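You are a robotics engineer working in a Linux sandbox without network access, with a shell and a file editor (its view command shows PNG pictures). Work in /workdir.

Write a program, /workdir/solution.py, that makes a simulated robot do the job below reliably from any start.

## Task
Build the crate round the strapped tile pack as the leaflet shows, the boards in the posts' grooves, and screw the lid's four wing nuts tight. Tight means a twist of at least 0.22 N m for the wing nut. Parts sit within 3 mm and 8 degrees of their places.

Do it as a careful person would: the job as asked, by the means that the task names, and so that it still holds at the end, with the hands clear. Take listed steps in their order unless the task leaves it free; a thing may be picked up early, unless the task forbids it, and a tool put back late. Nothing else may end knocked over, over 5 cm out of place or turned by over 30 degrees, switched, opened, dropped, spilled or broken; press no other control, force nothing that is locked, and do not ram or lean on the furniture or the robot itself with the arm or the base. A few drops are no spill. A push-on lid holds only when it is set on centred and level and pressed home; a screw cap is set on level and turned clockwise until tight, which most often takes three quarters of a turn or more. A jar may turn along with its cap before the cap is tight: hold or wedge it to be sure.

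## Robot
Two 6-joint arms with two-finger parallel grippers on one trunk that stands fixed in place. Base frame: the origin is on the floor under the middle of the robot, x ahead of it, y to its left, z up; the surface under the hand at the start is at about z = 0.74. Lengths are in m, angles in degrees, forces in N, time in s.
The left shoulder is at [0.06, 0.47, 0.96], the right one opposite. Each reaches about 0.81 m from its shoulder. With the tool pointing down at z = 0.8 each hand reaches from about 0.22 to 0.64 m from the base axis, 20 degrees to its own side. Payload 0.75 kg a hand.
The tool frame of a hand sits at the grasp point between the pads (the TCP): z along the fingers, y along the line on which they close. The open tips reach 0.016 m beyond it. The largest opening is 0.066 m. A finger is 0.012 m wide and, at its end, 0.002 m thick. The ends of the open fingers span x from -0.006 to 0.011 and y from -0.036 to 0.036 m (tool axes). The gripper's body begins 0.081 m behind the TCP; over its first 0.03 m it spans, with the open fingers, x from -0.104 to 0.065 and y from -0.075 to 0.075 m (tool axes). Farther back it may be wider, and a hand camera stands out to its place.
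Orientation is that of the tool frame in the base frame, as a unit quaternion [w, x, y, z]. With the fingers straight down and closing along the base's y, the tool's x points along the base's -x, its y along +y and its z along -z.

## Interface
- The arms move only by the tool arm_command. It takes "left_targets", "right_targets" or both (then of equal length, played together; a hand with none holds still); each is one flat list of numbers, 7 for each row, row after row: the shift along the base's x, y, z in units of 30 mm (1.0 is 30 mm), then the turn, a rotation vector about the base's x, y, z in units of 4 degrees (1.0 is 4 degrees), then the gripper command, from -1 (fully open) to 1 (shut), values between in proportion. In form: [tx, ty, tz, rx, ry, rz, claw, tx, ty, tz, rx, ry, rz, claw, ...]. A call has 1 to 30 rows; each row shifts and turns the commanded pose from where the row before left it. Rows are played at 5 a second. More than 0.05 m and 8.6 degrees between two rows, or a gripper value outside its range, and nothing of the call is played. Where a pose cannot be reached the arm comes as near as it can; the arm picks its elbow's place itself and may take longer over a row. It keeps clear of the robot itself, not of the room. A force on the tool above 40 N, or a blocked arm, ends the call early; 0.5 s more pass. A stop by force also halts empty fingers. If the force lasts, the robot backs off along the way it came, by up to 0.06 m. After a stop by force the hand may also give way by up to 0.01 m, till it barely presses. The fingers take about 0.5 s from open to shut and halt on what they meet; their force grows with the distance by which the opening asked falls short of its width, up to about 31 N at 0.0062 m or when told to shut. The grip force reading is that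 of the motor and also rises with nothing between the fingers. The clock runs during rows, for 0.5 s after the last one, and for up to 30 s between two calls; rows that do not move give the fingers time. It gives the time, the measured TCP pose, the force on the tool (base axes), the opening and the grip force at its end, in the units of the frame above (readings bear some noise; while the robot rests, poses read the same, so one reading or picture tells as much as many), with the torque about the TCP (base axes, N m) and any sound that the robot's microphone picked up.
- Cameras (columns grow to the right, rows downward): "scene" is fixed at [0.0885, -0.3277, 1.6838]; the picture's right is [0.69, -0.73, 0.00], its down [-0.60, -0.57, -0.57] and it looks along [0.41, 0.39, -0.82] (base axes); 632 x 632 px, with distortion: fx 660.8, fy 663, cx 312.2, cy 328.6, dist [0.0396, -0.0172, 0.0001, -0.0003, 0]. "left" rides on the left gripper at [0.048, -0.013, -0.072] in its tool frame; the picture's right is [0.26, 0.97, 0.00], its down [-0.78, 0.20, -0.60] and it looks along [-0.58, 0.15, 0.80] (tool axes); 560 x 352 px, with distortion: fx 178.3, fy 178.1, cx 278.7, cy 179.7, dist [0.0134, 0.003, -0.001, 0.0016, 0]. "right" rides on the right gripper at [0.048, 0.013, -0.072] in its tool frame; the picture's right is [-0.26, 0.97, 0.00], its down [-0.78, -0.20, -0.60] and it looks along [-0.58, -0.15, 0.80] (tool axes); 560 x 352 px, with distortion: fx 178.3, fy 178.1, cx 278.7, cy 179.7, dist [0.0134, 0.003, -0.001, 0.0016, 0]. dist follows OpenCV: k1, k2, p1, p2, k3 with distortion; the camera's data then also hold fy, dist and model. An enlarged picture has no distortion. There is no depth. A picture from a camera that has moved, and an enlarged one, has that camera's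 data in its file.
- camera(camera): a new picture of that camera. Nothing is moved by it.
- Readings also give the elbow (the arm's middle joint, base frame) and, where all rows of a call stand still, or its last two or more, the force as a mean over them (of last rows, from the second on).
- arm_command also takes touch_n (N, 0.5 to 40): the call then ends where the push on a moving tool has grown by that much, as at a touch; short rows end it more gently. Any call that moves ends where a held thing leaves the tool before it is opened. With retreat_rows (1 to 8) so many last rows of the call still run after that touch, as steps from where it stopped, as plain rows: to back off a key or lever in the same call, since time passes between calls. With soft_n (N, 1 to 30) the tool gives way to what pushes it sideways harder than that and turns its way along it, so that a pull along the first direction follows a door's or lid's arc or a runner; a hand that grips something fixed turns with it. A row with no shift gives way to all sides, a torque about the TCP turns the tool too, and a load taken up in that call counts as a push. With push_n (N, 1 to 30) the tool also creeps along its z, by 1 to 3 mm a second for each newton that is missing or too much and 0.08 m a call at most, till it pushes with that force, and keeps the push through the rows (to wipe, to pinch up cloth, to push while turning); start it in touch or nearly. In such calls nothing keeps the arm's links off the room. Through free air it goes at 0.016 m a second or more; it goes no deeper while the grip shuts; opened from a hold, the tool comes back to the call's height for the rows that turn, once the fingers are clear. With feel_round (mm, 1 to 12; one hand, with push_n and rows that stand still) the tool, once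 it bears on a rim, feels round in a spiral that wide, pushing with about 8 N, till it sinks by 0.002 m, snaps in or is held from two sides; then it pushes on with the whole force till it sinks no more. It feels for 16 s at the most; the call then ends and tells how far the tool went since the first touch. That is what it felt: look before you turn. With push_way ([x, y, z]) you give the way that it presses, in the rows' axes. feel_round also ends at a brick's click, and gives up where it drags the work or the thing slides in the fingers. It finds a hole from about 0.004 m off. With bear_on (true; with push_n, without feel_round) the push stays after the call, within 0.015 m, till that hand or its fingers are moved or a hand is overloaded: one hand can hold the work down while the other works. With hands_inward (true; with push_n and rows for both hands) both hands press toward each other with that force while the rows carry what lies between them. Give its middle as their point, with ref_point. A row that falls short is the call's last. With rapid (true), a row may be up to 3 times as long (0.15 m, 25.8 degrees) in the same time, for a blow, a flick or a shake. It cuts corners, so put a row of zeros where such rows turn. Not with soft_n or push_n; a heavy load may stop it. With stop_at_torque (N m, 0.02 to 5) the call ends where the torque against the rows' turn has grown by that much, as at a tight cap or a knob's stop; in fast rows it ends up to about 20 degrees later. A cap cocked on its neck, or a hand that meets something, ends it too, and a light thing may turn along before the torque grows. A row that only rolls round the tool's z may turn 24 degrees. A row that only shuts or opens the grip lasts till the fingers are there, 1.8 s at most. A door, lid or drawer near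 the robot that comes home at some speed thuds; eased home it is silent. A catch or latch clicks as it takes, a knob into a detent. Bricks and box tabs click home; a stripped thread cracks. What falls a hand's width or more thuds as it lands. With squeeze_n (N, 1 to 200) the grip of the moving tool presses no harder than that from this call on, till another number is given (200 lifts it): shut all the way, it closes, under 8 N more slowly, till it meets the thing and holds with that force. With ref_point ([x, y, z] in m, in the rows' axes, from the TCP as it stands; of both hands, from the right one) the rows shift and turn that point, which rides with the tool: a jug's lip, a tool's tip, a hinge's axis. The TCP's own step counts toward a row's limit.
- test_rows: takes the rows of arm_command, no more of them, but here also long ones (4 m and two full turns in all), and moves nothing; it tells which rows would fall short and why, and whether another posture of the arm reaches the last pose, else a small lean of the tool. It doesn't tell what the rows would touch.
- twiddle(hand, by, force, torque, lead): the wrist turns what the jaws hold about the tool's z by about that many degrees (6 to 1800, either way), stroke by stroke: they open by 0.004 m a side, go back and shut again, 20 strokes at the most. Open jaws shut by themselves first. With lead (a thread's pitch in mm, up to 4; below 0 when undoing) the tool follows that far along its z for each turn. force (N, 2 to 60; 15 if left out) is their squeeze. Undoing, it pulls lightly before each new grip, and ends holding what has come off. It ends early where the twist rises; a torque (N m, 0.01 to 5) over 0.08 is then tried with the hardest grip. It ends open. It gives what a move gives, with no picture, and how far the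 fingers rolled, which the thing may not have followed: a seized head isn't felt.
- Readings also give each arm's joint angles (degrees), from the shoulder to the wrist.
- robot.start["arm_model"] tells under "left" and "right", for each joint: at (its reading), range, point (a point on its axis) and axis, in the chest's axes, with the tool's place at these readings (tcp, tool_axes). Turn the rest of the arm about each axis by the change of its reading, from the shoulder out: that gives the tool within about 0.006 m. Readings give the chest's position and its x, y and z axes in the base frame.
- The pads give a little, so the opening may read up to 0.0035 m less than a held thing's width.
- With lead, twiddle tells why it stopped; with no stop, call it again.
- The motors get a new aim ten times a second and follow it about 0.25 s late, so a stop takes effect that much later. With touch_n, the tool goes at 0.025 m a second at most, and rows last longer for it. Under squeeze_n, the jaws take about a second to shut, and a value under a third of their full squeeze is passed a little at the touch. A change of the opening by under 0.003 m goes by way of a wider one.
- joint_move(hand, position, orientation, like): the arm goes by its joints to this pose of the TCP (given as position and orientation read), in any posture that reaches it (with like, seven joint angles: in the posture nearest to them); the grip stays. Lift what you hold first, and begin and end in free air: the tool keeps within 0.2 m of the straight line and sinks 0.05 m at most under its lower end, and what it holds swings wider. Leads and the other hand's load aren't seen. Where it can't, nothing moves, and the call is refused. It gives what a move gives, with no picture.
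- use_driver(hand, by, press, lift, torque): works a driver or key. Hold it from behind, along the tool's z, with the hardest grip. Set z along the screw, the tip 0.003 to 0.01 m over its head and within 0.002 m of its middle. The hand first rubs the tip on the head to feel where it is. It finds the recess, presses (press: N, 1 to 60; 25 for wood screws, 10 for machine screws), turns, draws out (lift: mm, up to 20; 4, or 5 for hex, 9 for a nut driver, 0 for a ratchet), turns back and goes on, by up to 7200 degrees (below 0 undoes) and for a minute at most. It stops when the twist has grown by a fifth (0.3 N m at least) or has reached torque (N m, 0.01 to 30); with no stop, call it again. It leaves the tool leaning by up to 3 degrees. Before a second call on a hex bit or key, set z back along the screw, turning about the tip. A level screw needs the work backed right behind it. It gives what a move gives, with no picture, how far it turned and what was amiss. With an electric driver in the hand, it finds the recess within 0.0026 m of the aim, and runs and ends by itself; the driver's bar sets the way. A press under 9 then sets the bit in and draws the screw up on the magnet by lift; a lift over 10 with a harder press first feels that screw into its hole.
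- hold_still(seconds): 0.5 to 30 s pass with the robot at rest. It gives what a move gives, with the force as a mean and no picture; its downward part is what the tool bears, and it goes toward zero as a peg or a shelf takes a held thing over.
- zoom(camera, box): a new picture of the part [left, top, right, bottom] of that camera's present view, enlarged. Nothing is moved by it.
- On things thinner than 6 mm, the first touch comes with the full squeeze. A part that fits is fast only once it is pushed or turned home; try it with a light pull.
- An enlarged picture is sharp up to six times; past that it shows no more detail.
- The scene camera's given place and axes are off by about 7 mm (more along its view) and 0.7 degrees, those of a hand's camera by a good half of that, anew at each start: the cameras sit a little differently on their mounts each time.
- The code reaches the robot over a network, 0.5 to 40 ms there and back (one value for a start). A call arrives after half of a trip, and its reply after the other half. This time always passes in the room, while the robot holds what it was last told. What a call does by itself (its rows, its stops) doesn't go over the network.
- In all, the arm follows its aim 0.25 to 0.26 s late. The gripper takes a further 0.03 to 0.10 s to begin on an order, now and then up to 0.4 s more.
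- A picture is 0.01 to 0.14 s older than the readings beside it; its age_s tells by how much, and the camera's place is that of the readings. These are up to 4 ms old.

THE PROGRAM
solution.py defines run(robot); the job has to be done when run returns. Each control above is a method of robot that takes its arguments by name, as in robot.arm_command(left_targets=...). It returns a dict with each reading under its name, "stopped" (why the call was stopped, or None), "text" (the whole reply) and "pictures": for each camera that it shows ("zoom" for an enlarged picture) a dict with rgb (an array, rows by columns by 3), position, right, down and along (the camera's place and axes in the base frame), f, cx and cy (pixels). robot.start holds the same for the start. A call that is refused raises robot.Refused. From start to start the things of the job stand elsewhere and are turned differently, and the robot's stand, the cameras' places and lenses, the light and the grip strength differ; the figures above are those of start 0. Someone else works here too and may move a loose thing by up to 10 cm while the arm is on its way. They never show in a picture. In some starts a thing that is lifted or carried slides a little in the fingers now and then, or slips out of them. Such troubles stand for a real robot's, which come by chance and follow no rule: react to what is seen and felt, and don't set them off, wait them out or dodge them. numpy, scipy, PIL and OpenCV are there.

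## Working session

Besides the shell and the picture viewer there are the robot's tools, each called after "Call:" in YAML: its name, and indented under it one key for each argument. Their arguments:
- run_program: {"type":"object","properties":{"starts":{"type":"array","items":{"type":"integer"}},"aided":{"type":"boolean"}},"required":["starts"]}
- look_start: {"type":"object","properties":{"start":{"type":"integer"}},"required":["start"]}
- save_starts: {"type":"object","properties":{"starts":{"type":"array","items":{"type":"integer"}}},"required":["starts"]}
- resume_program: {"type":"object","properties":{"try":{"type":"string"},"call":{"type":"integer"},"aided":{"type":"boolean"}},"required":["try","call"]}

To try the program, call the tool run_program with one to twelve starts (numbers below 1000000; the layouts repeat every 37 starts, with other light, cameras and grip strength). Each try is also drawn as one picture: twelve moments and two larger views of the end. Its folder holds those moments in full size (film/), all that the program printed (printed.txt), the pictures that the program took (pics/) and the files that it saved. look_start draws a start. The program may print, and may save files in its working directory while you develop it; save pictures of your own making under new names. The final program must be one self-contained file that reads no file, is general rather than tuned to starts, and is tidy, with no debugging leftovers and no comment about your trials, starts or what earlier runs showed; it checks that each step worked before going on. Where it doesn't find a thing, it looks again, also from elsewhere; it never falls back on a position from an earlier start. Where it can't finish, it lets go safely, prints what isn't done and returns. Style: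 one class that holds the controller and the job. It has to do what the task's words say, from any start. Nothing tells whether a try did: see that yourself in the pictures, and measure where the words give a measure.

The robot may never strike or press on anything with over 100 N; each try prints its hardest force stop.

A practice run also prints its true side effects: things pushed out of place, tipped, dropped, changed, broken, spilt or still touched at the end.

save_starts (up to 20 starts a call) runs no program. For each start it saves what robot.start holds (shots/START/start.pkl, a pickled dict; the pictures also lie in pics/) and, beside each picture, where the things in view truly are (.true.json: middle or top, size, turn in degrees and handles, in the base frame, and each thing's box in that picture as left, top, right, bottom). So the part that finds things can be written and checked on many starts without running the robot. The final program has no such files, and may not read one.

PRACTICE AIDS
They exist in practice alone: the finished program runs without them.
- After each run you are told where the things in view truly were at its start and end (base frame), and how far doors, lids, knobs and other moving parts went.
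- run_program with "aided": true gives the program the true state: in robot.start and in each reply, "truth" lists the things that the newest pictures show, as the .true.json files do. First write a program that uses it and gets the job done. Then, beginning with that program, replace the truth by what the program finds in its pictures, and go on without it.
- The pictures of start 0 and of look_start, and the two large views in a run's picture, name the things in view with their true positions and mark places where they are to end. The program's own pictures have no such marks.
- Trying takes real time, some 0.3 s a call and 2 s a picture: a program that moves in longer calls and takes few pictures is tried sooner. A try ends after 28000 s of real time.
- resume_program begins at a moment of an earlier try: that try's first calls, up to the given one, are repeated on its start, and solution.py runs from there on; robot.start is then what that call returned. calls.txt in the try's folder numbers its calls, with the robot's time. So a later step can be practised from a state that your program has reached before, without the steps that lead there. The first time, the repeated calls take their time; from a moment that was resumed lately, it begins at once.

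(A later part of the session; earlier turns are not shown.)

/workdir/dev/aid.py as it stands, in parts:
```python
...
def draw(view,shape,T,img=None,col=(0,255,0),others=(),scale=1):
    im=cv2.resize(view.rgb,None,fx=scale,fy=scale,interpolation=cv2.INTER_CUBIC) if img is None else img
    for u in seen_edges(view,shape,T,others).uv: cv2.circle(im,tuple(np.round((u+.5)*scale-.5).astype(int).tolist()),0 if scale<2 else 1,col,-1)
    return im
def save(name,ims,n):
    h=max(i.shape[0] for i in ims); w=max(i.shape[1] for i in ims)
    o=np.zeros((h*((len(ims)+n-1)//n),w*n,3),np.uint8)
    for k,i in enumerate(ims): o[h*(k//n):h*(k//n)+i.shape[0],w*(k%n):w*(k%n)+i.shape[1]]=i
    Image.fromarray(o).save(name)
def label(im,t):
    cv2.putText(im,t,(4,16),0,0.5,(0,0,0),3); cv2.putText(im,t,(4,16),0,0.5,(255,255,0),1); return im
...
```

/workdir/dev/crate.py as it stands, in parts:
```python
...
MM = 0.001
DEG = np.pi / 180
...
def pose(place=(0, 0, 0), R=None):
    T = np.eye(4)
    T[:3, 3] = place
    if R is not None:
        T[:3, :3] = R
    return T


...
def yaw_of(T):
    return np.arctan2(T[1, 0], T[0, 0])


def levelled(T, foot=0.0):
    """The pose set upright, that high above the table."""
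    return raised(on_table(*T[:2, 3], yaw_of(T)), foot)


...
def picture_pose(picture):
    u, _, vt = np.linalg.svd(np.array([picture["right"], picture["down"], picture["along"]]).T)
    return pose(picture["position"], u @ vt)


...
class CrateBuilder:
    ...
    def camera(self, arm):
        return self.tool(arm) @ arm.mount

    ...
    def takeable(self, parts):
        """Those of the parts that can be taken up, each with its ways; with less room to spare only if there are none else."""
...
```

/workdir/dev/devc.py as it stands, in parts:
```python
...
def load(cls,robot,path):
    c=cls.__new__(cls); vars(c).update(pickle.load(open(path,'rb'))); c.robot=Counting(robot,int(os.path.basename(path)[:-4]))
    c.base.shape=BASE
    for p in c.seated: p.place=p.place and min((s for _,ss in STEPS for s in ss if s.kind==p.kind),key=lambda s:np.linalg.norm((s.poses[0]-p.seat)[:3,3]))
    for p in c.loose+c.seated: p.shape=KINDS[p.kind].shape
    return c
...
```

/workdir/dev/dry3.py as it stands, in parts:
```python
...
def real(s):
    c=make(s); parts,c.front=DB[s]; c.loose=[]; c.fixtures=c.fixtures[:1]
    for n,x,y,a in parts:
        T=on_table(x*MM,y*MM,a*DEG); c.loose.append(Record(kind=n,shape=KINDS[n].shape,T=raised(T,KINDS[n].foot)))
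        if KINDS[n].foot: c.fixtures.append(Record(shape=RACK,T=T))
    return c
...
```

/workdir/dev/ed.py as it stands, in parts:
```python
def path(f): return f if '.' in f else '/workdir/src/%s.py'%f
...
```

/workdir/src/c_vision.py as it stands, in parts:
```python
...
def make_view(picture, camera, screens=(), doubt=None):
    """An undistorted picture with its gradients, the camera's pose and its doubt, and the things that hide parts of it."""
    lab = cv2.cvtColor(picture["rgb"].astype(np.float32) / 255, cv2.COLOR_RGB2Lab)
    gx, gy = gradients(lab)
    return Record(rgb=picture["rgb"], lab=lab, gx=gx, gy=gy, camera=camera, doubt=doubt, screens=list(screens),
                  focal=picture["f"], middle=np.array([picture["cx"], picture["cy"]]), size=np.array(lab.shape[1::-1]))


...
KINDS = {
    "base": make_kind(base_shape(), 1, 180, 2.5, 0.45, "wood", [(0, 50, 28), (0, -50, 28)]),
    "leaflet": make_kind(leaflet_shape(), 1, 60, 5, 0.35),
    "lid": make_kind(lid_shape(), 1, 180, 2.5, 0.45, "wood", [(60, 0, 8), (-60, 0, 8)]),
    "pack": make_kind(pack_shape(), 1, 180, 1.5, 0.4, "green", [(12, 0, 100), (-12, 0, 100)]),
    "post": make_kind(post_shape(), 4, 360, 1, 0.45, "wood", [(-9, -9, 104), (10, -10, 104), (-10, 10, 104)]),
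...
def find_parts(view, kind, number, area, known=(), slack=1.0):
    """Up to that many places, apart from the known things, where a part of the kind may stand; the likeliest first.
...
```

```bash
cd /workdir; for r in 047_start2 049_start76 053_start187 054_start2; do echo == $r; grep -i -E "leaflet|relay|trouble|nut" runs/$r/printed.txt | cut -c1-200 | head -24; done; sed -n 130,150p src/b_shapes.py; cat dev/t_st.py | head -50
```

```text
== 047_start2
1033 1444s TROUBLE the crate is not where it was ['<lambda>', 'fill_seat', 'tighten', 'sits', 'measure', 'lose']
1052 1502s TROUBLE the crate is not to be seen ['find_crate']
1070 1558s TROUBLE the crate is not to be seen ['find_crate']
1088 1615s TROUBLE the crate is not to be seen ['find_crate']
1106 1673s TROUBLE the crate is not to be seen ['find_crate']
Not done: the wing nuts, because the crate is not to be seen.
== 049_start76
745 996s TROUBLE the lid is not where it was ['<lambda>', 'fill_seat', 'pick', 'grasp', 'refit', 'lose']
== 053_start187
1303 1856s TROUBLE the nut is not where it was ['<lambda>', 'fill_seat', 'within_grasp', 'relay', 'pick', 'grasp', 'refit', 'lose']
A step is broken off, because the nut is not where it was.
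The crate is built. The wing nuts took twists of 0.32, 0.34, 0.38, 0.35 N m.
== 054_start2
474 576s TROUBLE not all parts are to be seen: long board ['recover', 'search', 'survey']
680 769s TROUBLE not all parts are to be seen: long board ['recover', 'search', 'survey']
895 974s TROUBLE not all parts are to be seen: long board ['recover', 'search', 'survey']
1105 1170s TROUBLE not all parts are to be seen: long board ['recover', 'search', 'survey']
1313 1375s TROUBLE not all parts are to be seen: long board ['recover', 'search', 'survey']
    for a in (-1, 1):
        edges += [(a * x0, y, z0, a * x1, y, z1) for (x0, z0), (x1, z1) in zip(wing, wing[1:]) for y in (-2.1, 2.1)]
        edges += [(a * 19, -2.1, 16, a * 19, 2.1, 16)]
        solids += [solid(a * 6.4, a * 12.5, -2.1, 2.1, 3, 9.5), solid(a * 12.5, a * 17, -2.1, 2.1, 7, 19.7),
                   solid(a * 10, a * 19, -2.1, 2.1, 9, 15), solid(-3, 3, 0, a * 8.3, 0, 8.4)]
    return make_shape(edges, solids, 1.2)


def leaflet_shape():
    def on_face(y, up):
        return up * 0.52, y, up * 0.854

    edges = [(*on_face(-y, up), *on_face(y, up)) for y, up in ((211, 1), (203, 96), (203, 184), (203, 271), (211, 301))]
    edges += [(*on_face(y, 0), *on_face(y, 301)) for y in (-211, 211)]
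    return make_shape(edges, [solid(up * 0.52 + 2, 313 - up * 0.52, -210, 210, 0, up * 0.854) for up in range(10, 299, 16)], 8)


def plate_shape():
    """The robot's own plate and the feet of the arms on it, with the room that the robot keeps round them, in the base frame."""
    feet = [(60, y, 836, 960, 105) for y in (-470, 470)]
    return make_shape([(180, -600, 835, 180, 600, 835)], [solid(0, 181, -600, 600, 760, 836)], 100, feet)
import sys,glob; from devc import *
from lay import layout
import lay
class Fake:
    Refused=ValueError
    def __init__(s): s.start=pickle.load(open('/workdir/shots/0/start.pkl','rb'))
def make(s):
    c=Dev(Counting(Fake()))
    for t in layout(s):
        k=NAMES.get(t['name'])
        if k=='base': c.base.T=levelled(tpose(t))
        elif k:
            c.loose.append(Record(kind=k,shape=KINDS[k].shape,T=levelled(tpose(t),KINDS[k].foot)))
            if KINDS[k].foot: c.fixtures.append(Record(shape=RACK,T=levelled(tpose(t))))
    c.front=min(apply(t.T,t.shape.corners)[:,0].min() for t in [c.base,*c.loose])-0.025
    if s==36: c.front=0.33
    return c
def mapim(c,paths=(),S=380):
    im=np.full((300,500,3),255,np.uint8); P=lambda p:(int(280-p[1]*S),int(330-p[0]*S))
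    for h in SHOULDER: cv2.circle(im,P(SHOULDER[h]),int(0.562*S),(180,180,255),1)
    def box(t,col,w=1): cv2.polylines(im,[np.array([P(p) for p in apply(t.T,t.shape.corners)[[0,2,6,4]]])],True,col,w)
    for t in c.things(): box(t,(0,0,0))
    for T in paths: box(Record(shape=BASE,T=T),(255,150,0))
    if len(paths): box(Record(shape=BASE,T=paths[-1]),(255,0,0),2)
    cv2.line(im,P((c.front,1)),P((c.front,-1)),(0,200,0)); cv2.rectangle(im,(0,0),(499,299),(0,0,0))
    return im
if __name__=='__main__':
    ims=[]
    for s in map(int,sys.argv[1:]):
        c=make(s); t=time.time(); ways=c.ways_to_station(); t1=time.time()-t
        for k,way in enumerate(ways[::10]):
            pins=len(way.path)>1 and c.pinches_for(way.path)
            if pins is not None: break
        if not ways: print(s,'NONE'); ims.append(mapim(c)); continue
        print(s,len(ways),k,'%.1fs %.1fs'%(t1,time.time()-t-t1),*[f1([*T[:2,3]/MM,yaw_of(T)/DEG]) for T in (way.path[0],way.path[-1])],'cost %.1f'%way.cost,len(way.hits),pins and ['%.1f'%p.cost for p in pins])
        ims.append(label(mapim(c,way.path[::4]+way.path[-1:]),str(s)))
    save('a.png',ims,4)
```

```bash
cd /workdir; cat src/c_vision.py | sed -n 150,330p; cat src/e_control.py | sed -n 1,140p
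```

```text
    """The best of the fits from several poses; that from the first is taken if it is good or nearly the best."""
    first = fit_shape(views, shape, starts[0], spread, reaches, others)
    if first.score > good:
        return first
    rest = max((fit_shape(views, shape, T, spread, reaches, others) for T in starts[1:]), key=lambda fit: fit.score, default=first)
    return rest if rest.score > first.score + 0.06 else first


def fit_together(views, things, others):
    """Fits things to close views. The second one is tried from other poses too, as its edges can be mistaken for each other."""
    fits, part = fit_things(views, things, (4, 2, 1, 0.6, 0.4), others), things[1]
    first, middle = fits[1], pose(part.shape.centre)
    steady = [Record(**{**vars(view), "doubt": None}) for view in first.views]
    changes = [(-7, 0), (7, 0), *itertools.product((-3.5, 0, 3.5), (-3, 0, 3))]
    starts = [part.T @ middle @ pose(UP * z * MM, turn_y(pitch * DEG)) @ inverse(middle) for z, pitch in changes]
    better = best_fit(steady, part.shape, [first.T, *starts], part.spread, (2, 0.8), [*others, fits[0], *fits[2:]], 0.5)
    starts = [better.T @ pose([x * MM, 0, 0]) for x in (0, -3.5, 3.5, -7, 7, -10.5, 10.5, -14, 14) if abs(x * MM) < part.shape.high[0] / 3]
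    better = best_fit(steady, part.shape, starts, part.spread, (2, 0.8), [*others, fits[0], *fits[2:]], 0.5 if better.weakest > 0.2 else 1)
    distance, angle = apart(better.T @ middle, first.T @ middle)
    if distance < MM and angle < DEG:
        return fits
    things = [Record(shape=thing.shape, T=fit.T, spread=thing.spread) for thing, fit in zip(things, [fits[0], better, *fits[2:]])]
    return max(fits, fit_things(first.views, things, (1.5, 1, 0.6, 0.4), others), key=lambda fits: fits[1].score)


def round_about(T, distance):
    """A pose, and eight more at that distance round it on the level."""
    return [T] + [pose(distance * turn_z(k * np.pi / 4)[0]) @ T for k in range(8)]


def spread_of(shift, height, tilt, yaw):
    """A spread from mm and degrees."""
    return np.array([shift * MM, shift * MM, height * MM, tilt * DEG, tilt * DEG, yaw * DEG])


def edge_layers(gx, gy, blur):
    """For eight directions, how much more edge there is near each pixel than round about."""
    layers, xx, xy, yy = [], (gx * gx).sum(2), (gx * gy).sum(2), (gy * gy).sum(2)
    for k in range(8):
        c, s = np.float32(np.cos(k * np.pi / 8)), np.float32(np.sin(k * np.pi / 8))
        across = np.clip(c * c * xx + 2 * c * s * xy + s * s * yy, 0, xx + yy)
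        g = np.maximum(np.sqrt(across) - 1.5 * np.sqrt(xx + yy - across), 0)
        edge = cv2.GaussianBlur(cv2.dilate(g * g / (g * g + 9), np.ones((3, 3))), (0, 0), blur)
        layers.append(edge - 0.7 * cv2.blur(edge, (31, 31)))
    return np.array(layers)


def layer_of(normals):
    return np.round(np.arctan2(normals[:, 1], normals[:, 0]) / (np.pi / 8)).astype(int) % 8


def slid_poses(view, shape, T, radius, others=(), count=3):
    """The poses, turned about the camera by up to radius pixels, at which the shape lies best on the picture."""
    seen = seen_edges(view, shape, T, others)
    if not len(seen.points):
        return []
    layers = np.pad(edge_layers(view.gx, view.gy, 2.0), ((0, 0), (radius, radius), (radius, radius)))
    votes = np.zeros((2 * radius + 1,) * 2, np.float32)
    for (u, v), k in zip(np.round(seen.uv).astype(int), layer_of(seen.normals)):
        votes += layers[k, v:v + 2 * radius + 1, u:u + 2 * radius + 1]
    rows, columns = np.nonzero(votes == cv2.dilate(votes, np.ones((9, 9))))
    start, poses = seen.uv.mean(0) - view.middle, []
    for i in np.argsort(-votes[rows, columns])[:count]:
        end = start + [columns[i] - radius, rows[i] - radius]
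        turn = np.cross(unit(np.r_[start, view.focal]), unit(np.r_[end, view.focal]))
        poses.append(view.camera @ pose(R=rotation(turn)) @ inverse(view.camera) @ T)
    return poses


# ---------------------------------------------------------------- searching pictures for parts

def make_kind(shape, number, period, cell, least, colour=None, spots=(), foot=0.0, heading=0.0):
    """A kind of part: how many there are, the turn after which it looks the same, and how it is recognised.

    cell is the grain of the search in mm, least the lowest score that counts, spots are places of the given colour.
    """
    return Record(shape=shape, number=number, period=period * DEG, cell=cell * MM, least=least, colour=colour,
                  spots=np.array(spots, float).reshape(-1, 3) * MM, foot=foot * MM, heading=heading)


KINDS = {
    "base": make_kind(base_shape(), 1, 180, 2.5, 0.45, "wood", [(0, 50, 28), (0, -50, 28)]),
    "leaflet": make_kind(leaflet_shape(), 1, 60, 5, 0.35),
    "lid": make_kind(lid_shape(), 1, 180, 2.5, 0.45, "wood", [(60, 0, 8), (-60, 0, 8)]),
    "pack": make_kind(pack_shape(), 1, 180, 1.5, 0.4, "green", [(12, 0, 100), (-12, 0, 100)]),
    "post": make_kind(post_shape(), 4, 360, 1, 0.45, "wood", [(-9, -9, 104), (10, -10, 104), (-10, 10, 104)]),
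    "long board": make_kind(block_shape(132, 8, 52), 4, 180, 1.3, 0.33, "wood", [(x, 0, 52) for x in (-58, -20, 20, 58)], 8),
    "short board": make_kind(block_shape(92, 8, 52), 4, 180, 1.3, 0.33, "wood", [(x, 0, 52) for x in (-38, 0, 38)], 8),
    "nut": make_kind(nut_shape(), 4, 180, 0.9, 0.3, "grey", [(0, 0, 8.5), (0, 6, 8.5), (0, -6, 8.5)]),
    "lying post": make_kind(block_shape(104, 30, 30, 0.3), 4, 180, 1.5, 0.4, "wood", [(x, 10, 30) for x in (-40, 0, 40)]),
    "lying long board": make_kind(block_shape(132, 52, 8), 4, 180, 1.5, 0.35, "wood", [(x, 0, 8) for x in (-55, 0, 55)]),
    "lying short board": make_kind(block_shape(92, 52, 8), 4, 180, 1.5, 0.35, "wood", [(x, 0, 8) for x in (-35, 0, 35)]),
}
BASE, RACK, PLATE, NOTCHES = KINDS["base"].shape, rack_shape(), plate_shape(), notches_shape()
CRATE = make_shape(prism(rectangle(-100, 100, -80, 80), 0, 170), [solid(-100, 100, -80, 80, 0, 170)], 10)


def colour_mask(lab, colour):
    richness = np.hypot(lab[..., 1], lab[..., 2]) / (lab[..., 0] + 16)
    if colour == "wood":
        return (richness > 0.24) & (lab[..., 2] > lab[..., 1])
    return lab[..., 1] < -1 if colour == "green" else richness < 0.27


def top_edges(shape, cell):
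    """The level edges that show from above, thinned out, as points and normals for each of the main heights."""
    p, boxes = shape.points[:, None], shape.solids
    under = ((p[..., :2] > boxes[:, :2] - 0.5 * MM) & (p[..., :2] < boxes[:, 3:5] + 0.5 * MM)).all(2)
    keep = (np.abs(shape.tangents[:, 2]) < 0.01) & ~(under & (boxes[:, 5] > p[..., 2] + 2 * MM)).any(1)
    points, normals = shape.points[keep], shape.tangents[keep] @ turn_z(np.pi / 2)
    levels = np.round(points[:, 2] / (2 * cell))
    heights, counts = np.unique(levels, return_counts=True)
    stride = int(np.ceil(len(points) / 90))
    return [(points[levels == z][::stride], normals[levels == z][::stride]) for z in heights[counts > 0.1 * len(points)]]


def from_above(view, image, height, low, cell, size):
    """What the picture shows of a level plane, on a grid whose columns and rows run along x and y."""
    M = inverse(view.camera)
    K = np.array([[view.focal, 0, view.middle[0]], [0, view.focal, view.middle[1]], [0, 0, 1]])
    H = K @ np.c_[M[:3, :2] * cell, apply(M, [*low, height])]
    return cv2.warpPerspective(image, H, size, flags=cv2.INTER_LINEAR | cv2.WARP_INVERSE_MAP)


def likely_poses(view, kind, area, taken=(), count=8):
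    """The places and turns on the table, within an area (low and high corner), where the view looks most like the kind."""
    shape, cell, z = kind.shape, kind.cell, TABLE + kind.foot
    rays = np.c_[(box_corners((0, 0), view.size) - view.middle) / view.focal, np.ones(4)] @ view.camera[:3, :3].T
    spots = view.camera[:2, 3] + rays[:, :2] * (view.camera[2, 3] - z) / np.maximum(-rays[:, 2:], 0.05)
    low, high = np.maximum(area[0], spots.min(0) - 0.05), np.minimum(area[1], spots.max(0) + 0.05)
    if (high - low).min() < 4 * cell:
        return []
    border = int(np.hypot(*np.maximum(shape.high, -shape.low)[:2]) / cell) + 2
    columns, rows = ((high - low) / cell).astype(int).tolist()
    grid = (low - border * cell, cell, (columns + 2 * border, rows + 2 * border))
    shrink = cell * view.focal / np.linalg.norm(view.camera[:3, 3] - [*(low + high) / 2, z])
    lab = cv2.GaussianBlur(view.lab, (0, 0), max(0.3, 0.4 * shrink))

    def shifted(image, points):
        return [image[..., v:v + rows:2, u:u + columns:2] for u, v in np.round(points[:, :2] / cell).astype(int) + border]

    templates = []
    for points, normals in top_edges(shape, cell):
        inside = cv2.erode(from_above(view, np.ones(lab.shape[:2], np.uint8), z + points[0, 2], *grid), np.ones((7, 7)))
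        gx, gy = (g * inside[..., None] for g in gradients(from_above(view, lab, z + points[0, 2], *grid)))
        templates.append((points, normals, edge_layers(gx, gy, 1.0)))
    free = np.ones(grid[2][::-1], np.uint8)
    if kind.colour:
        painted = colour_mask(from_above(view, lab, z + kind.spots[0, 2], *grid), kind.colour)
        free = cv2.dilate(painted.astype(np.uint8), np.ones((3, 3)))
    for thing in taken:
        footprint = (apply(thing.T, thing.shape.corners)[:, :2] - grid[0]) / cell
        cv2.fillConvexPoly(free, cv2.convexHull(footprint.astype(np.int32)), 0)
    yaws = kind.heading + np.linspace(-0.5, 0.5, int(kind.period * border / 2.5), endpoint=False) * kind.period
    best, best_yaw = np.zeros((2, (rows + 1) // 2, (columns + 1) // 2), np.float32)
    for yaw in yaws:
        R, votes = turn_z(yaw).T, np.zeros_like(best)
        for points, normals, layers in templates:
            for piece, k in zip(shifted(layers, points @ R), layer_of(normals @ R)):
                votes += piece[k]
        for piece in shifted(free, kind.spots @ R):
            votes *= piece
        best_yaw[votes > best] = yaw
        best = np.maximum(best, votes)
    floor = max(0.4 * best.max(), 0.1 * sum(len(points) for points, _, _ in templates))
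    v, u = np.nonzero((best == cv2.dilate(best, np.ones((7, 7)))) & (best > floor))
    return [raised(on_table(*(low + 2 * cell * np.array([u[i], v[i]])), best_yaw[v[i], u[i]]), kind.foot)
            for i in np.argsort(-best[v, u])[:count]]


def overlapping(a, b):
    """Whether the middle or an end of one thing lies over the footprint of the other."""
    for one, other in ((a, b), (b, a)):
        probes = one.shape.centre + np.outer([-0.3, 0, 0.3], [one.shape.high[0] - one.shape.low[0], 0, 0])
        p = apply(inverse(other.T) @ one.T, probes)[:, :2]
        if ((p > other.shape.low[:2] - 4 * MM) & (p < other.shape.high[:2] + 4 * MM)).all(1).any():
            return True
    return False


def find_parts(view, kind, number, area, known=(), slack=1.0):


# ---------------------------------------------------------------- the controller and the job

class CrateBuilder:
    """Controls the two arms and builds the crate. Poses are true ones in the base frame, unless named as read.

    A step that goes wrong raises RuntimeError; the job then looks again and takes the step anew.
    """

    def __init__(self, robot):
        self.robot = robot
        self.arms = []
        for hand in HANDS:
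            read = reading_pose(robot.start, hand)
            mount = inverse(read) @ picture_pose(robot.start["pictures"][hand])
            self.arms.append(Record(hand=hand, side=np.sign(SHOULDER[hand][1]), stand=pose(SHOULDER[hand]),
                                    offsets=np.zeros(6), stated_mount=mount, mount=mount, aim=read, aim_known=False,
                                    trim=np.zeros(6), claw=-1.0, held=None, grip=None, hold=None))
        self.arms[0].other, self.arms[1].other = self.arms[::-1]
        self.lenses = robot.start["pictures"]
        self.chance = np.random.default_rng(0)
        self.sightings = []
        self.base = Record(kind="base", shape=BASE, T=None)
        self.front = None
        self.lost = None
        self.slack = None
        self.seated = []
        self.loose = []
        self.mishaps = []
        self.fixtures = [Record(shape=PLATE, T=pose())]
        self.note(robot.start)

    # ------------------------------------------------------------ readings and plain motion

    def note(self, reply):
        """Takes in the readings of a reply."""
        for arm in self.arms:
            arm.read = reading_joints(reply, arm.hand)
            arm.gap = reply[arm.hand + "_finger_gap"]
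            arm.twist = -self.tool(arm)[:3, 2] @ reply[arm.hand + "_ft_torque"]
        return reply

    @staticmethod
    def joints(arm):
        return arm.read + arm.offsets

    def tool(self, arm):
        return tool_at(arm.stand, self.joints(arm))

    def send(self, moves, turn_limit=8.4 * DEG, **options):
        """Plays lists of aims, in read poses, for one or both arms, and returns why the robot stopped, if it did.

        At a stop the robot drops the aims of both arms.
        """
        arms = [arm for arm, _ in moves]
        last, steps = [arm.aim for arm in arms], []
        for k in range(max(len(aims) for _, aims in moves)):
            goals = [aims[min(k, len(aims) - 1)] for _, aims in moves]
            distance, angle = np.max([apart(a, b) for a, b in zip(last, goals)], axis=0)
            parts = int(max(distance / 0.049, angle / turn_limit)) + 1
            steps += [[between(a, b, (i + 1) / parts) for a, b in zip(last, goals)] for i in range(parts)]
            last = goals
        for first in range(0, len(steps), 30):
            targets = {arm.hand + "_targets": [] for arm in arms}
            for step in steps[first:first + 30]:
                for arm, T in zip(arms, step):
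                    turn = rotation_vector(T[:3, :3] @ arm.aim[:3, :3].T)
                    targets[arm.hand + "_targets"] += np.r_[(T - arm.aim)[:3, 3] / 0.03, turn / (4 * DEG), arm.claw].tolist()
                    arm.aim = T
            stopped = self.note(self.robot.arm_command(**targets, **options))["stopped"]
            if stopped:
                self.trace("stopped", stopped)
                for arm in self.arms:
                    arm.aim, arm.aim_known = self.aim_for(arm, self.joints(arm), 0), False
                return stopped
        return None

    @staticmethod
    def aim_for(arm, q, ways):
        """The aim that brings the joints to q when each comes there the given way."""
        sag, play = sag_and_play(q)
        return tool_at(pose(SHOULDER[arm.hand]), q - arm.offsets + arm.trim + sag + ways * play)

    def renew_aim(self, arm):
        """Sets the robot's aim outright, in free air, so that it is known again. Where that is refused, the estimate stays."""
        aim = self.aim_for(arm, self.joints(arm), 0)
        turn = rotation_vector(aim[:3, :3])
        half = np.linalg.norm(turn) / 2
        with contextlib.suppress(self.robot.Refused):
            self.note(self.robot.joint_move(hand=arm.hand, position=aim[:3, 3].tolist(),
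                                            orientation=np.r_[np.cos(half), unit(turn) * np.sin(half)].tolist(),
                                            like=np.insert(arm.read * JOINT_SIGNS[arm.hand] / DEG, 2, 0).tolist()))
            arm.aim, arm.aim_known = aim, True

    def follow(self, *paths, learn=0.5, **options):
        """Moves arms along paths of joint angles, with the aim led ahead against friction."""
        moves = []
        for arm, path in paths:
            path = np.vstack([self.joints(arm), path])
            steps = np.diff(path, axis=0)
            ways = np.sign(steps) * (np.abs(steps).sum(0) > 0.05 * DEG)
            for k in range(1, len(ways)):
                ways[k] = np.where(ways[k] == 0, ways[k - 1], ways[k])
            moves.append((arm, [self.aim_for(arm, q, way) for q, way in zip(path, np.vstack([ways[:1], ways]))]))
        stopped = self.send(moves, **options)
        for arm, path in paths:
            if not stopped and arm.aim_known:
                arm.trim += learn * np.clip(path[-1] - self.joints(arm), -2 * DEG, 2 * DEG)
        return stopped

    def straight_path(self, arm, goal, step=0.025, start=None):
        start = self.tool(arm) if start is None else start
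        distance, angle = apart(start, goal)
        count = int(np.ceil(max(distance / step, angle / (6.5 * DEG), 1e-3)))
        return [joints_for(arm.stand, between(start, goal, (k + 1) / count)) for k in range(count)]

    @staticmethod
    def joint_path(arm, start, goal, step):
        poses = [tool_at(arm.stand, q) for q in np.linspace(start, goal, 9)]
        distance, angle = np.max([apart(a, b) for a, b in zip(poses, poses[1:])], axis=0) * 8
        return list(np.linspace(start, goal, int(np.ceil(max(distance, angle * 0.32, abs(goal - start)[2] * 0.25) / step)) + 1)[1:])

    def slide(self, arm, goal, step=0.004, learn=0.0):
        """Moves the tool straight to a near goal; returns how far above it the tool has stayed."""
        self.follow((arm, self.straight_path(arm, goal, step)), learn=learn)
        return (self.tool(arm) - goal)[2, 3]

    def come_over(self, arm, goal, points=((0, 0, 0),), tolerance=0.6 * MM, tries=10):
        """Comes down on the goal in free air, again and again, until the tool's points are on their plumb lines.

        Each time every joint first backs off through its play, so that it answers to a small correction.
        """
        distance, angle = apart(self.tool(arm), goal)
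        if distance > 0.015 or angle > 2 * DEG:
            self.slide(arm, raised(goal, 0.009), 0.012, 0.8)
        trim, misses = arm.trim.copy(), 0
        for attempt in range(tries):
            stop = raised(goal, 0.003 * (attempt == 0 and distance > 0.008))
            q = joints_for(arm.stand, stop)
```

```bash
cd /workdir; cat dev/devc.py | head -90; sed -n 330,360p src/c_vision.py; grep -n "def make_view" -A22 src/c_vision.py;  grep -n "def picture_pose" -A8 src/*.py; python3 - <<'E'
import json,glob
for f in sorted(glob.glob('/workdir/runs/058_start261/pics/*_zoom.json'),key=lambda f:int(f.split('/')[-1].split('_')[0])):
    d=json.load(open(f))
    if d['position'][2]>1.5: print(f,d)
print(json.load(open('/workdir/shots/261/pics/000_scene.true.json')))
E
```

```text
from exp import *
import os,sys
class Counting:
    def __init__(s,robot,n=0): s._r=robot; s.n=n; s.start=robot.start; s.Refused=robot.Refused; s.time=robot.start['time']; s.last=robot.start
    def __getattr__(s,k):
        f=getattr(s._r,k)
        def g(*a,**kw):
            s.n+=1; r=f(*a,**kw); s.time=r.get('time',s.time); s.last=r if 'left_contact_force' in r else s.last; s.truth=r.get('truth') or getattr(s,'truth',None); return r
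        return g
def dump(c):
    os.makedirs('ck',exist_ok=True)
    pickle.dump({k:v for k,v in vars(c).items() if k not in('robot','log')},open('ck/%d.pkl'%c.robot.n,'wb'))
def load(cls,robot,path):
    c=cls.__new__(cls); vars(c).update(pickle.load(open(path,'rb'))); c.robot=Counting(robot,int(os.path.basename(path)[:-4]))
    c.base.shape=BASE
    for p in c.seated: p.place=p.place and min((s for _,ss in STEPS for s in ss if s.kind==p.kind),key=lambda s:np.linalg.norm((s.poses[0]-p.seat)[:3,3]))
    for p in c.loose+c.seated: p.shape=KINDS[p.kind].shape
    return c
def f1(x): return np.array2string(np.asarray(x,float),precision=1,suppress_small=True,separator=' ').replace('\n','')
def pc(A,B):
    x=pose_change(inverse(A)@B); return f1(x[:3]/MM)+f1(x[3:]/DEG)
class Dev(CrateBuilder):
    pics=True; keep=False
    def say(c,*a,loud=False):
        open('log.txt','a').write(' '.join(map(str,['%d %.0fs'%(c.robot.n,c.robot.time),*a]))+'\n')
        if loud: print('%d %.0fs'%(c.robot.n,c.robot.time),*a,flush=True)
    def shot(c,tag,ims,n=2):
        if c.pics:
            os.makedirs('dbg',exist_ok=True); save('dbg/%04d_%s.jpg'%(c.robot.n,tag),ims,n)
    def trace(c,tag,*a):
        if tag=='calibrated': c.say(a[0].hand,a[1],'err max %.1f'%a[2].max())
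        elif tag=='survey': pickle.dump([slim(v) for v in a[0] if v],open('survey%d.pkl'%c.robot.n,'wb'))
        elif tag=='over': c.say('  over',f1(a[0]/MM),f1(a[1]/DEG))
        elif tag=='refit':
            v,part,fit,others=a; c.say('refit',part.kind,pc(part.T,fit.T),'%.2f/%.2f/%d'%(fit.score,fit.weakest,fit.count)); c.shot(tag,[draw(v,fit.shape,fit.T,others=others)],1)
        elif tag=='grip':
            v,arm,fit=a; c.say('grip',arm.hand,pc(c.load(arm).T,fit.T),'%.2f/%.2f/%d'%(fit.score,fit.weakest,fit.count)); c.shot(tag,[draw(v,fit.shape,fit.T)],1)
        elif tag=='measure':
            fits,things,others,views,arm=a
            if c.keep or fits[1].shape.high[2]<0.035: os.makedirs('ms',exist_ok=True); pickle.dump(dict(things=things,others=others,views=[slim(v) for v in views],tool=c.tool(arm),hold=arm.hold),open('ms/%d.pkl'%c.robot.n,'wb'))
            c.say('measure',' | '.join(pc(t.T,f.T)+' %.2f/%d'%(f.score,f.count) for f,t in zip(fits,things)),'cam',pc(c.camera(c.arms[0]) if apart(c.camera(c.arms[0]),fits[0].views[-1].camera)[0]<0.05 else c.camera(c.arms[1]),fits[0].views[-1].camera))
            ims=[]
            if c.pics:
                for v in fits[0].views:
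                    im=v.rgb.copy()
                    for k,f in enumerate(fits): draw(v,f.shape,f.T,im,[(0,255,255),(0,255,0),(255,0,255),(255,0,255)][min(k,3)],others=[*others,*fits[:k],*fits[k+1:]])
                    ims.append(im)
            c.shot(tag,ims)
        elif tag=='seated': c.say('seated',pc(a[1],a[0].T),'%.2f'%a[0].score)
        elif tag in('align','grasp','shut','down'): c.say(tag,f1(np.asarray(a[0])/MM))
        elif tag=='pull': c.say('pull',' '.join('%.0f'%(100*t) for t in a[0][1:]))
        elif tag=='sight': pass
        elif tag=='meet':
            v,T,fit=a; c.say('meet',pc(T,fit.T),'%.2f/%.2f/%d'%(fit.score,fit.weakest,fit.count)); c.shot(tag,[draw(v,fit.shape,fit.T)],1)
        elif tag=='ease': c.say('  ease %.1f'%(a[0]/MM))
        elif tag=='stock':
            name,guess,close,fit,others=a; c.say('stock',name,f1([*fit.T[:2,3]/MM,yaw_of(fit.T)/DEG]),'wide %.2f/%.2f close %.2f/%.2f n %.2f'%(guess.score,guess.weakest,fit.score,fit.weakest,fit.count/len(fit.shape.points)))
            os.makedirs('st',exist_ok=True); pickle.dump(dict(name=name,guess=Record(T=guess.T,score=guess.score),close=slim(close),T=fit.T,score=fit.score,weakest=fit.weakest,n=fit.count/len(fit.shape.points),others=others),open('st/%d.pkl'%c.robot.n,'wb'))
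        elif tag=='plan':
            p=a[0]; dump(c); c.say('PLAN',p.part.kind,p.put.arm.hand,'tilt',p.put.hold.tilt,f1(p.put.S[:3,3]/MM),'from',f1(p.part.T[:2,3]/MM),'short %.0f cost %.1f'%(p.put.short/MM,p.cost))
        elif tag=='relay':
            p=a[0]; dump(c); c.say('RELAY',p.part.kind,p.take.arm.hand,'tilt',p.take.hold.tilt,f1(p.part.T[:2,3]/MM),f1(p.T[:2,3]/MM),'cost %.1f'%p.cost)
        elif tag=='station':
            w,pins=a; dump(c); c.say('STATION',*[f1([*T[:2,3]/MM,yaw_of(T)/DEG]) for T in (w.path[0],w.path[-1])],'cost %.1f'%w.cost,[p.kind for p in w.hits],[(p.hold.corner,'%.1f'%p.cost) for p in pins or []],'front %.3f'%c.front)
        elif tag=='stroke':
            arm,put,st=a; c.say('stroke',f1((c.tool(arm)[:3,3]-apply(c.base.T,put.S[:3,3]))/MM),'q5 %.0f twist %.2f gap %.1f'%(arm.read[5]/DEG,arm.twist,arm.gap/MM),'Fo',c.robot.last[arm.other.hand+'_contact_force'],(st or '')[:60])
        elif tag=='trouble':
            import traceback; c.say('TROUBLE',a[0],[f.name for f in traceback.extract_tb(a[0].__traceback__)][1:],loud=True)
        else: c.say(tag,*a)
def begin(robot,cls=Dev):
    if robot.start['time']>0: return load(cls,robot,open('/workdir/dev/resume.txt').read().strip())
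    return cls(Counting(robot))
def find_parts(view, kind, number, area, known=(), slack=1.0):
    """Up to that many places, apart from the known things, where a part of the kind may stand; the likeliest first.

    slack widens the heights and tilts allowed, for cameras whose poses are less sure.
    """
    spread, grain = spread_of(8, 1.5 * slack, 0.4 * slack, 8), kind.cell / MM
    fits = [fit_shape([view], kind.shape, T, spread, (3 * grain * slack, 3 * grain, 2 * grain, grain, 0.6), known)
            for T in likely_poses(view, kind, area, known, number + 3)]
    chosen, size = [], len(kind.shape.points)
    for fit in sorted(fits, key=lambda fit: -fit.score * fit.count / (fit.count + 0.1 * size)):
        if (fit.score > 0.7 * kind.least and fit.count > min(0.15 * size, 150)
                and not any(overlapping(fit, other) for other in [*known, *chosen])):
            chosen.append(fit)
    return chosen[:number]


def closest_fit(view, kind, starts, others, reaches):
    """The fit of a part that stands at about one of the poses. A board may lean in its rack, a post be turned by quarter turns."""
    if kind.foot:
        hinges = (pose(), pose(UP * kind.shape.high[2]))
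        starts = starts + [starts[0] @ H @ pose(R=rotation([lean * DEG, 0, 0])) @ inverse(H) for H in hinges for lean in (-9, 9)]
    fit = best_fit([view], kind.shape, starts, spread_of(4, 1, 0.5, 4), reaches, others)
    if kind is KINDS["post"]:
        turns = [fit.T @ pose(R=turn_z(k * np.pi / 2)) for k in range(4)]
        T = max(turns, key=lambda T: fit_shape([view], NOTCHES, T, spread_of(0.2, 0.2, 0.1, 0.3), (0.6,), others).score)
        fit = fit_shape([view], kind.shape, T, spread_of(2, 1, 0.5, 2), reaches[-2:], others)
    return fit
5:def make_view(picture, camera, screens=(), doubt=None):
6-    """An undistorted picture with its gradients, the camera's pose and its doubt, and the things that hide parts of it."""
7-    lab = cv2.cvtColor(picture["rgb"].astype(np.float32) / 255, cv2.COLOR_RGB2Lab)
8-    gx, gy = gradients(lab)
9-    return Record(rgb=picture["rgb"], lab=lab, gx=gx, gy=gy, camera=camera, doubt=doubt, screens=list(screens),
10-                  focal=picture["f"], middle=np.array([picture["cx"], picture["cy"]]), size=np.array(lab.shape[1::-1]))
11-
12-
13-def gradients(lab):
14-    smooth = cv2.GaussianBlur(lab, (0, 0), 0.6)
15-    return cv2.Sobel(smooth, -1, 1, 0, scale=1 / 8), cv2.Sobel(smooth, -1, 0, 1, scale=1 / 8)
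16-
17-
18-def pixels(view, points):
19-    """Pixels of points that are given in the camera's axes."""
20-    return view.middle + view.focal * points[..., :2] / np.maximum(points[..., 2:], 1e-3)
21-
22-
23-def blocked(points, eye, solids, shrink):
24-    """Which sight lines from the eye to the points pass through one of the boxes."""
25-    ray = points - eye
26-    ray[np.abs(ray) < 1e-9] = 1e-9
27-    t0 = (solids[None, :, :3] + shrink - eye) / ray[:, None]
src/a_geometry.py:170:def picture_pose(picture):
src/a_geometry.py-171-    u, _, vt = np.linalg.svd(np.array([picture["right"], picture["down"], picture["along"]]).T)
src/a_geometry.py-172-    return pose(picture["position"], u @ vt)
/workdir/runs/058_start261/pics/001_zoom.json {'position': [-0.3725, 1.1628, 1.9125], 'right': [-0.8362, -0.5484, 0.0], 'down': [-0.3417, 0.521, -0.7822], 'along': [0.429, -0.6541, -0.623], 'f': 1367.7, 'cx': 372.2, 'cy': 276.7, 'age_s': 0.046}
/workdir/runs/058_start261/pics/057_zoom.json {'position': [-0.3725, 1.1628, 1.9125], 'right': [-0.8362, -0.5484, 0.0], 'down': [-0.3417, 0.521, -0.7822], 'along': [0.429, -0.6541, -0.623], 'f': 1554.2, 'cx': 560.2, 'cy': 397.5, 'age_s': 0.054}
{'time_s': 0.0, 'things': [{'name': 'crate base', 'centre': [0.513, 0.061, 0.815], 'size': [0.2, 0.16, 0.151], 'yaw': 171.0, 'tilt': 0, 'foot_top_z': [0.74, 0.891], 'box': [206, 260, 318, 382]}, {'name': 'strapped tile pack', 'centre': [0.555, 0.365, 0.79], 'size': [0.099, 0.024, 0.1], 'yaw': 17.0, 'tilt': 0, 'foot_top_z': [0.74, 0.84], 'box': [121, 375, 182, 431]}, {'name': 'grooved post', 'centre': [0.353, 0.069, 0.792], 'size': [0.03, 0.03, 0.104], 'yaw': 60.0, 'tilt': 0, 'foot_top_z': [0.74, 0.844], 'box': [317, 329, 327, 379]}, {'name': 'grooved post', 'centre': [0.429, 0.456, 0.792], 'size': [0.03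, 0.03, 0.104], 'yaw': -100.0, 'tilt': 0, 'foot_top_z': [0.74, 0.844], 'box': [155, 430, 187, 488]}, {'name': 'grooved post', 'centre': [0.275, 0.117, 0.792], 'size': [0.03, 0.03, 0.104], 'yaw': -154.0, 'tilt': 0, 'foot_top_z': [0.74, 0.844]}, {'name': 'grooved post', 'centre': [0.403, 0.276, 0.792], 'size': [0.03, 0.03, 0.104], 'yaw': -116.0, 'tilt': 0, 'foot_top_z': [0.74, 0.844], 'box': [232, 377, 257, 432]}, {'name': 'long side board', 'centre': [0.464, 0.244, 0.774], 'size': [0.132, 0.008, 0.052], 'yaw': -93.0, 'tilt': 0, 'foot_top_z': [0.748, 0.8], 'box': [205, 362, 255, 420]}, {'name': 'long side board', 'centre': [0.504, 0.242, 0.774], 'size': [0.132, 0.008, 0.052], 'yaw': -93.0, 'tilt': 0, 'foot_top_z': [0.748, 0.8], 'box': [189, 354, 239, 411]}, {'name': 'long side board', 'centre': [0.544, 0.24, 0.774], 'size': [0.132, 0.008, 0.052], 'yaw': -93.0, 'tilt': 0, 'foot_top_z': [0.748, 0.8], 'box': [174, 347, 224, 403]}, {'name': 'long side board', 'centre': [0.584, 0.238, 0.774], 'size': [0.132, 0.008, 0.052], 'yaw': -93.0, 'tilt': 0, 'foot_top_z': [0.748, 0.8], 'box': [160, 339, 209, 384]}, {'name': 'short side board', 'centre': [0.34, -0.269, 0.774], 'size': [0.092, 0.008, 0.052], 'yaw': 7.0, 'tilt': 0, 'foot_top_z': [0.748, 0.8], 'box': [394, 264, 433, 294]}, {'name': 'short side board', 'centre': [0.336, -0.229, 0.774], 'size': [0.092, 0.008, 0.052], 'yaw': 7.0, 'tilt': 0, 'foot_top_z': [0.748, 0.8], 'box': [387, 273, 427, 304]}, {'name': 'short side board', 'centre': [0.331, -0.189, 0.774], 'size': [0.092, 0.008, 0.052], 'yaw': 7.0, 'tilt': 0, 'foot_top_z': [0.748, 0.8], 'box': [380, 283, 420, 314]}, {'name': 'short side board', 'centre': [0.326, -0.15, 0.774], 'size': [0.092, 0.008, 0.052], 'yaw': 7.0, 'tilt': 0, 'foot_top_z': [0.748, 0.8], 'box': [372, 293,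 414, 324]}, {'name': 'crate lid', 'centre': [0.483, -0.151, 0.756], 'size': [0.19, 0.15, 0.032], 'yaw': 94.0, 'tilt': 0, 'foot_top_z': [0.74, 0.772], 'box': [282, 281, 380, 324]}, {'name': 'wing nut', 'centre': [0.254, -0.203, 0.75], 'size': [0.038, 0.018, 0.02], 'yaw': 103.0, 'tilt': 0, 'foot_top_z': [0.74, 0.76], 'box': [428, 307, 437, 321]}]}
```

```bash
cd /workdir/dev; cat > /tmp/t261.py <<'E'
import sys; sys.path.insert(0,'/workdir/dev')
from dry3 import *
import json
from PIL import Image
def zview(run,n):
    d=json.load(open(f'/workdir/runs/{run}/pics/{n:03d}_zoom.json')); d['rgb']=np.array(Image.open(f'/workdir/runs/{run}/pics/{n:03d}_zoom.png').convert('RGB'))
    return make_view(d,picture_pose(d))
v=zview('058_start261',57)
L=find_parts(v,KINDS['leaflet'],1,np.array([[0.45,-0.4],[1.0,0.45]]),slack=3)
for f in L: print('leaflet',f1([*f.T[:2,3]/MM,yaw_of(f.T)/DEG]),f.score,f.count)
save('/tmp/a.png',[draw(v,L[0].shape,L[0].T)],1)
for r in ('047_start2','049_start76','053_start187','054_start2'):
    for l in open(f'/workdir/runs/{r}/log.txt') if os.path.exists(f'/workdir/runs/{r}/log.txt') else []:
        if 'nut' in l and ('RELAY' in l or 'PLAN' in l): print(r,l.strip())
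    ck=sorted(glob.glob(f'/workdir/runs/{r}/ck/*.pkl'))
    if ck:
        d=pickle.load(open(ck[0],'rb'))
        for t in d['fixtures'][1:2]: print(r,'leaflet',f1([*t.T[:2,3]/MM,yaw_of(t.T)/DEG]))
c=real(2)
nut=[p for p in c.loose if p.kind=='nut' and p.T[0,3]>0.69][0]
for leaf in ([],[Record(shape=L[0].shape,T=levelled(L[0].T))]):
  for dx in (0,0.004,0.008):
    n=Record(kind='nut',shape=nut.shape,T=pose([dx,0,0])@nut.T)
    c.loose=[n]; c.fixtures=c.fixtures[:1]+leaf
    o=c.takeable([n]); print(len(leaf),dx,[(w.arm.hand,w.hold.tilt,w.hold.width,'%.1f'%w.cost) for w in o[0][1][:5]] if o else None)
E
python3 /tmp/t261.py
```

```text
leaflet [642.9 -45.7   4.9] 0.5826937555168782 335
047_start2 777 1015s PLAN nut right tilt 0 [-75. -55. 140.] from [ 602.3 -334.6] short 0 cost 2.5
047_start2 907 1231s PLAN nut right tilt 0 [-75.  55. 140.] from [ 405.6 -435.2] short 0 cost 2.5
047_start2 leaflet [682.9 -20.1   5. ]
049_start76 791 1051s PLAN nut right tilt 0 [-75. -55. 140.] from [ 601.7 -334.9] short 0 cost 2.5
049_start76 918 1244s PLAN nut right tilt 0 [-75.  55. 140.] from [ 248.  -204.2] short 0 cost 2.5
049_start76 1040 1430s RELAY nut right tilt 0 [ 406.1 -436.9] [292.7 -27. ] cost 2.6
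049_start76 1062 1472s PLAN nut left tilt 0 [ 75.  55. 140.] from [292.8 -27.3] short 0 cost 1.3
049_start76 1191 1682s RELAY nut right tilt 30 [ 697.9 -273.8] [275.5  51.8] cost 6.6
049_start76 1211 1716s PLAN nut left tilt 0 [ 75. -55. 140.] from [275.5  52. ] short 0 cost 0.5
053_start187 855 1169s PLAN nut right tilt 0 [-75. -55. 140.] from [ 601.4 -335.2] short 0 cost 2.5
053_start187 996 1388s PLAN nut right tilt 0 [-75.  55. 140.] from [ 405.8 -436.6] short 0 cost 2.5
053_start187 1131 1593s RELAY nut right tilt 0 [ 248. -204.] [298.2 -24.4] cost 2.6
053_start187 1151 1627s PLAN nut left tilt 0 [ 75. -55. 140.] from [297.9 -23.8] short 0 cost 1.3
053_start187 1300 1849s RELAY nut right tilt 30 [ 697.7 -274.1] [298.8 -24.2] cost 7.4
053_start187 1306 1859s RELAY nut right tilt 20 [ 643.7 -219.5] [298.8 -24.2] cost 5.6
053_start187 1330 1899s PLAN nut left tilt 0 [ 75.  55. 140.] from [298.6 -24.7] short 0 cost 1.3
053_start187 leaflet [661.6 -19.9   5. ]
054_start2 leaflet [683.  -20.2   5. ]
0 0 [('right', 30, 0.004200000000000001, '2.5'), ('right', -30, 0.004200000000000001, '2.7'), ('right', 40, 0.004200000000000001, '3.1'), ('right', 40, 0.004200000000000001, '3.5'), ('right', -40, 0.004200000000000001, '3.5')]
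0 0.004 [('right', 30, 0.004200000000000001, '2.7'), ('right', -30, 0.004200000000000001, '2.9'), ('right', 40, 0.004200000000000001, '3.1'), ('right', -40, 0.004200000000000001, '3.4'), ('right', 40, 0.004200000000000001, '3.6')]
0 0.008 [('right', 30, 0.004200000000000001, '2.8'), ('right', -30, 0.004200000000000001, '3.0'), ('right', 40, 0.004200000000000001, '3.1'), ('right', -40, 0.004200000000000001, '3.4'), ('right', 50, 0.004200000000000001, '4.3')]
1 0 None
1 0.004 None
1 0.008 None
```

View /tmp/a.png

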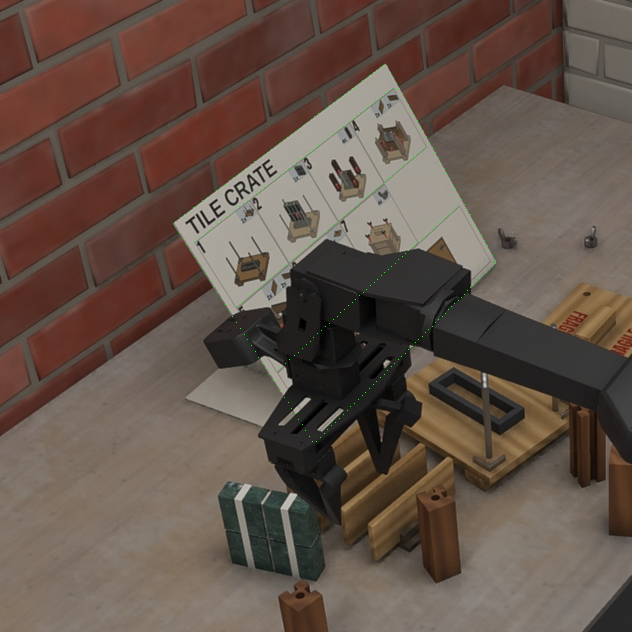

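```bash
cd /workdir/dev; cat > /tmp/t261b.py <<'E'
import sys; sys.path.insert(0,'/workdir/dev')
from dry3 import *
import json
from PIL import Image
def zview(run,n):
    d=json.load(open(f'/workdir/runs/{run}/pics/{n:03d}_zoom.json')); d['rgb']=np.array(Image.open(f'/workdir/runs/{run}/pics/{n:03d}_zoom.png').convert('RGB'))
    return make_view(d,picture_pose(d))
v=zview('058_start261',57)
def back(uv,z):
    r=v.camera[:3,:3]@np.r_[(np.array(uv)-v.middle)/v.focal,1]; return v.camera[:3,3]+r*(z-v.camera[2,3])/r[2]
print('nuts',f1(back((508,243),0.746)/MM),f1(back((591,240),0.746)/MM),'true ~ (701,-272) (605,-333)')
for n in (1,57):
    v=zview('058_start261',n)
    for f in find_parts(v,KINDS['base'],1,np.array([[0.2,-0.35],[0.8,0.35]]),slack=5): print('base',f1([*f.T[:3,3]/MM,yaw_of(f.T)/DEG]),f.score,'true 513,61')
fs=sorted(glob.glob('/workdir/runs/058_start261/pics/*_zoom.png'),key=lambda f:int(f.split('/')[-1].split('_')[0]))
fs=[f for f in fs if int(f.split('/')[-1].split('_')[0])>=880]
print(len(fs))
ims=[label(cv2.resize(np.array(Image.open(f).convert('RGB')),(140,88)),f.split('/')[-1][:-9]) for f in fs]
save('/tmp/a.png',ims,13)
E
python3 /tmp/t261b.py
```

```text
nuts [ 678.  -307.9  746. ] [ 586.5 -377.   746. ] true ~ (701,-272) (605,-333)
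base [490.4  26.4 739.   -9.2] 0.5538909409475651 true 513,61
base [491.   25.2 738.1  -9.1] 0.35320035114609577 true 513,61
144
```

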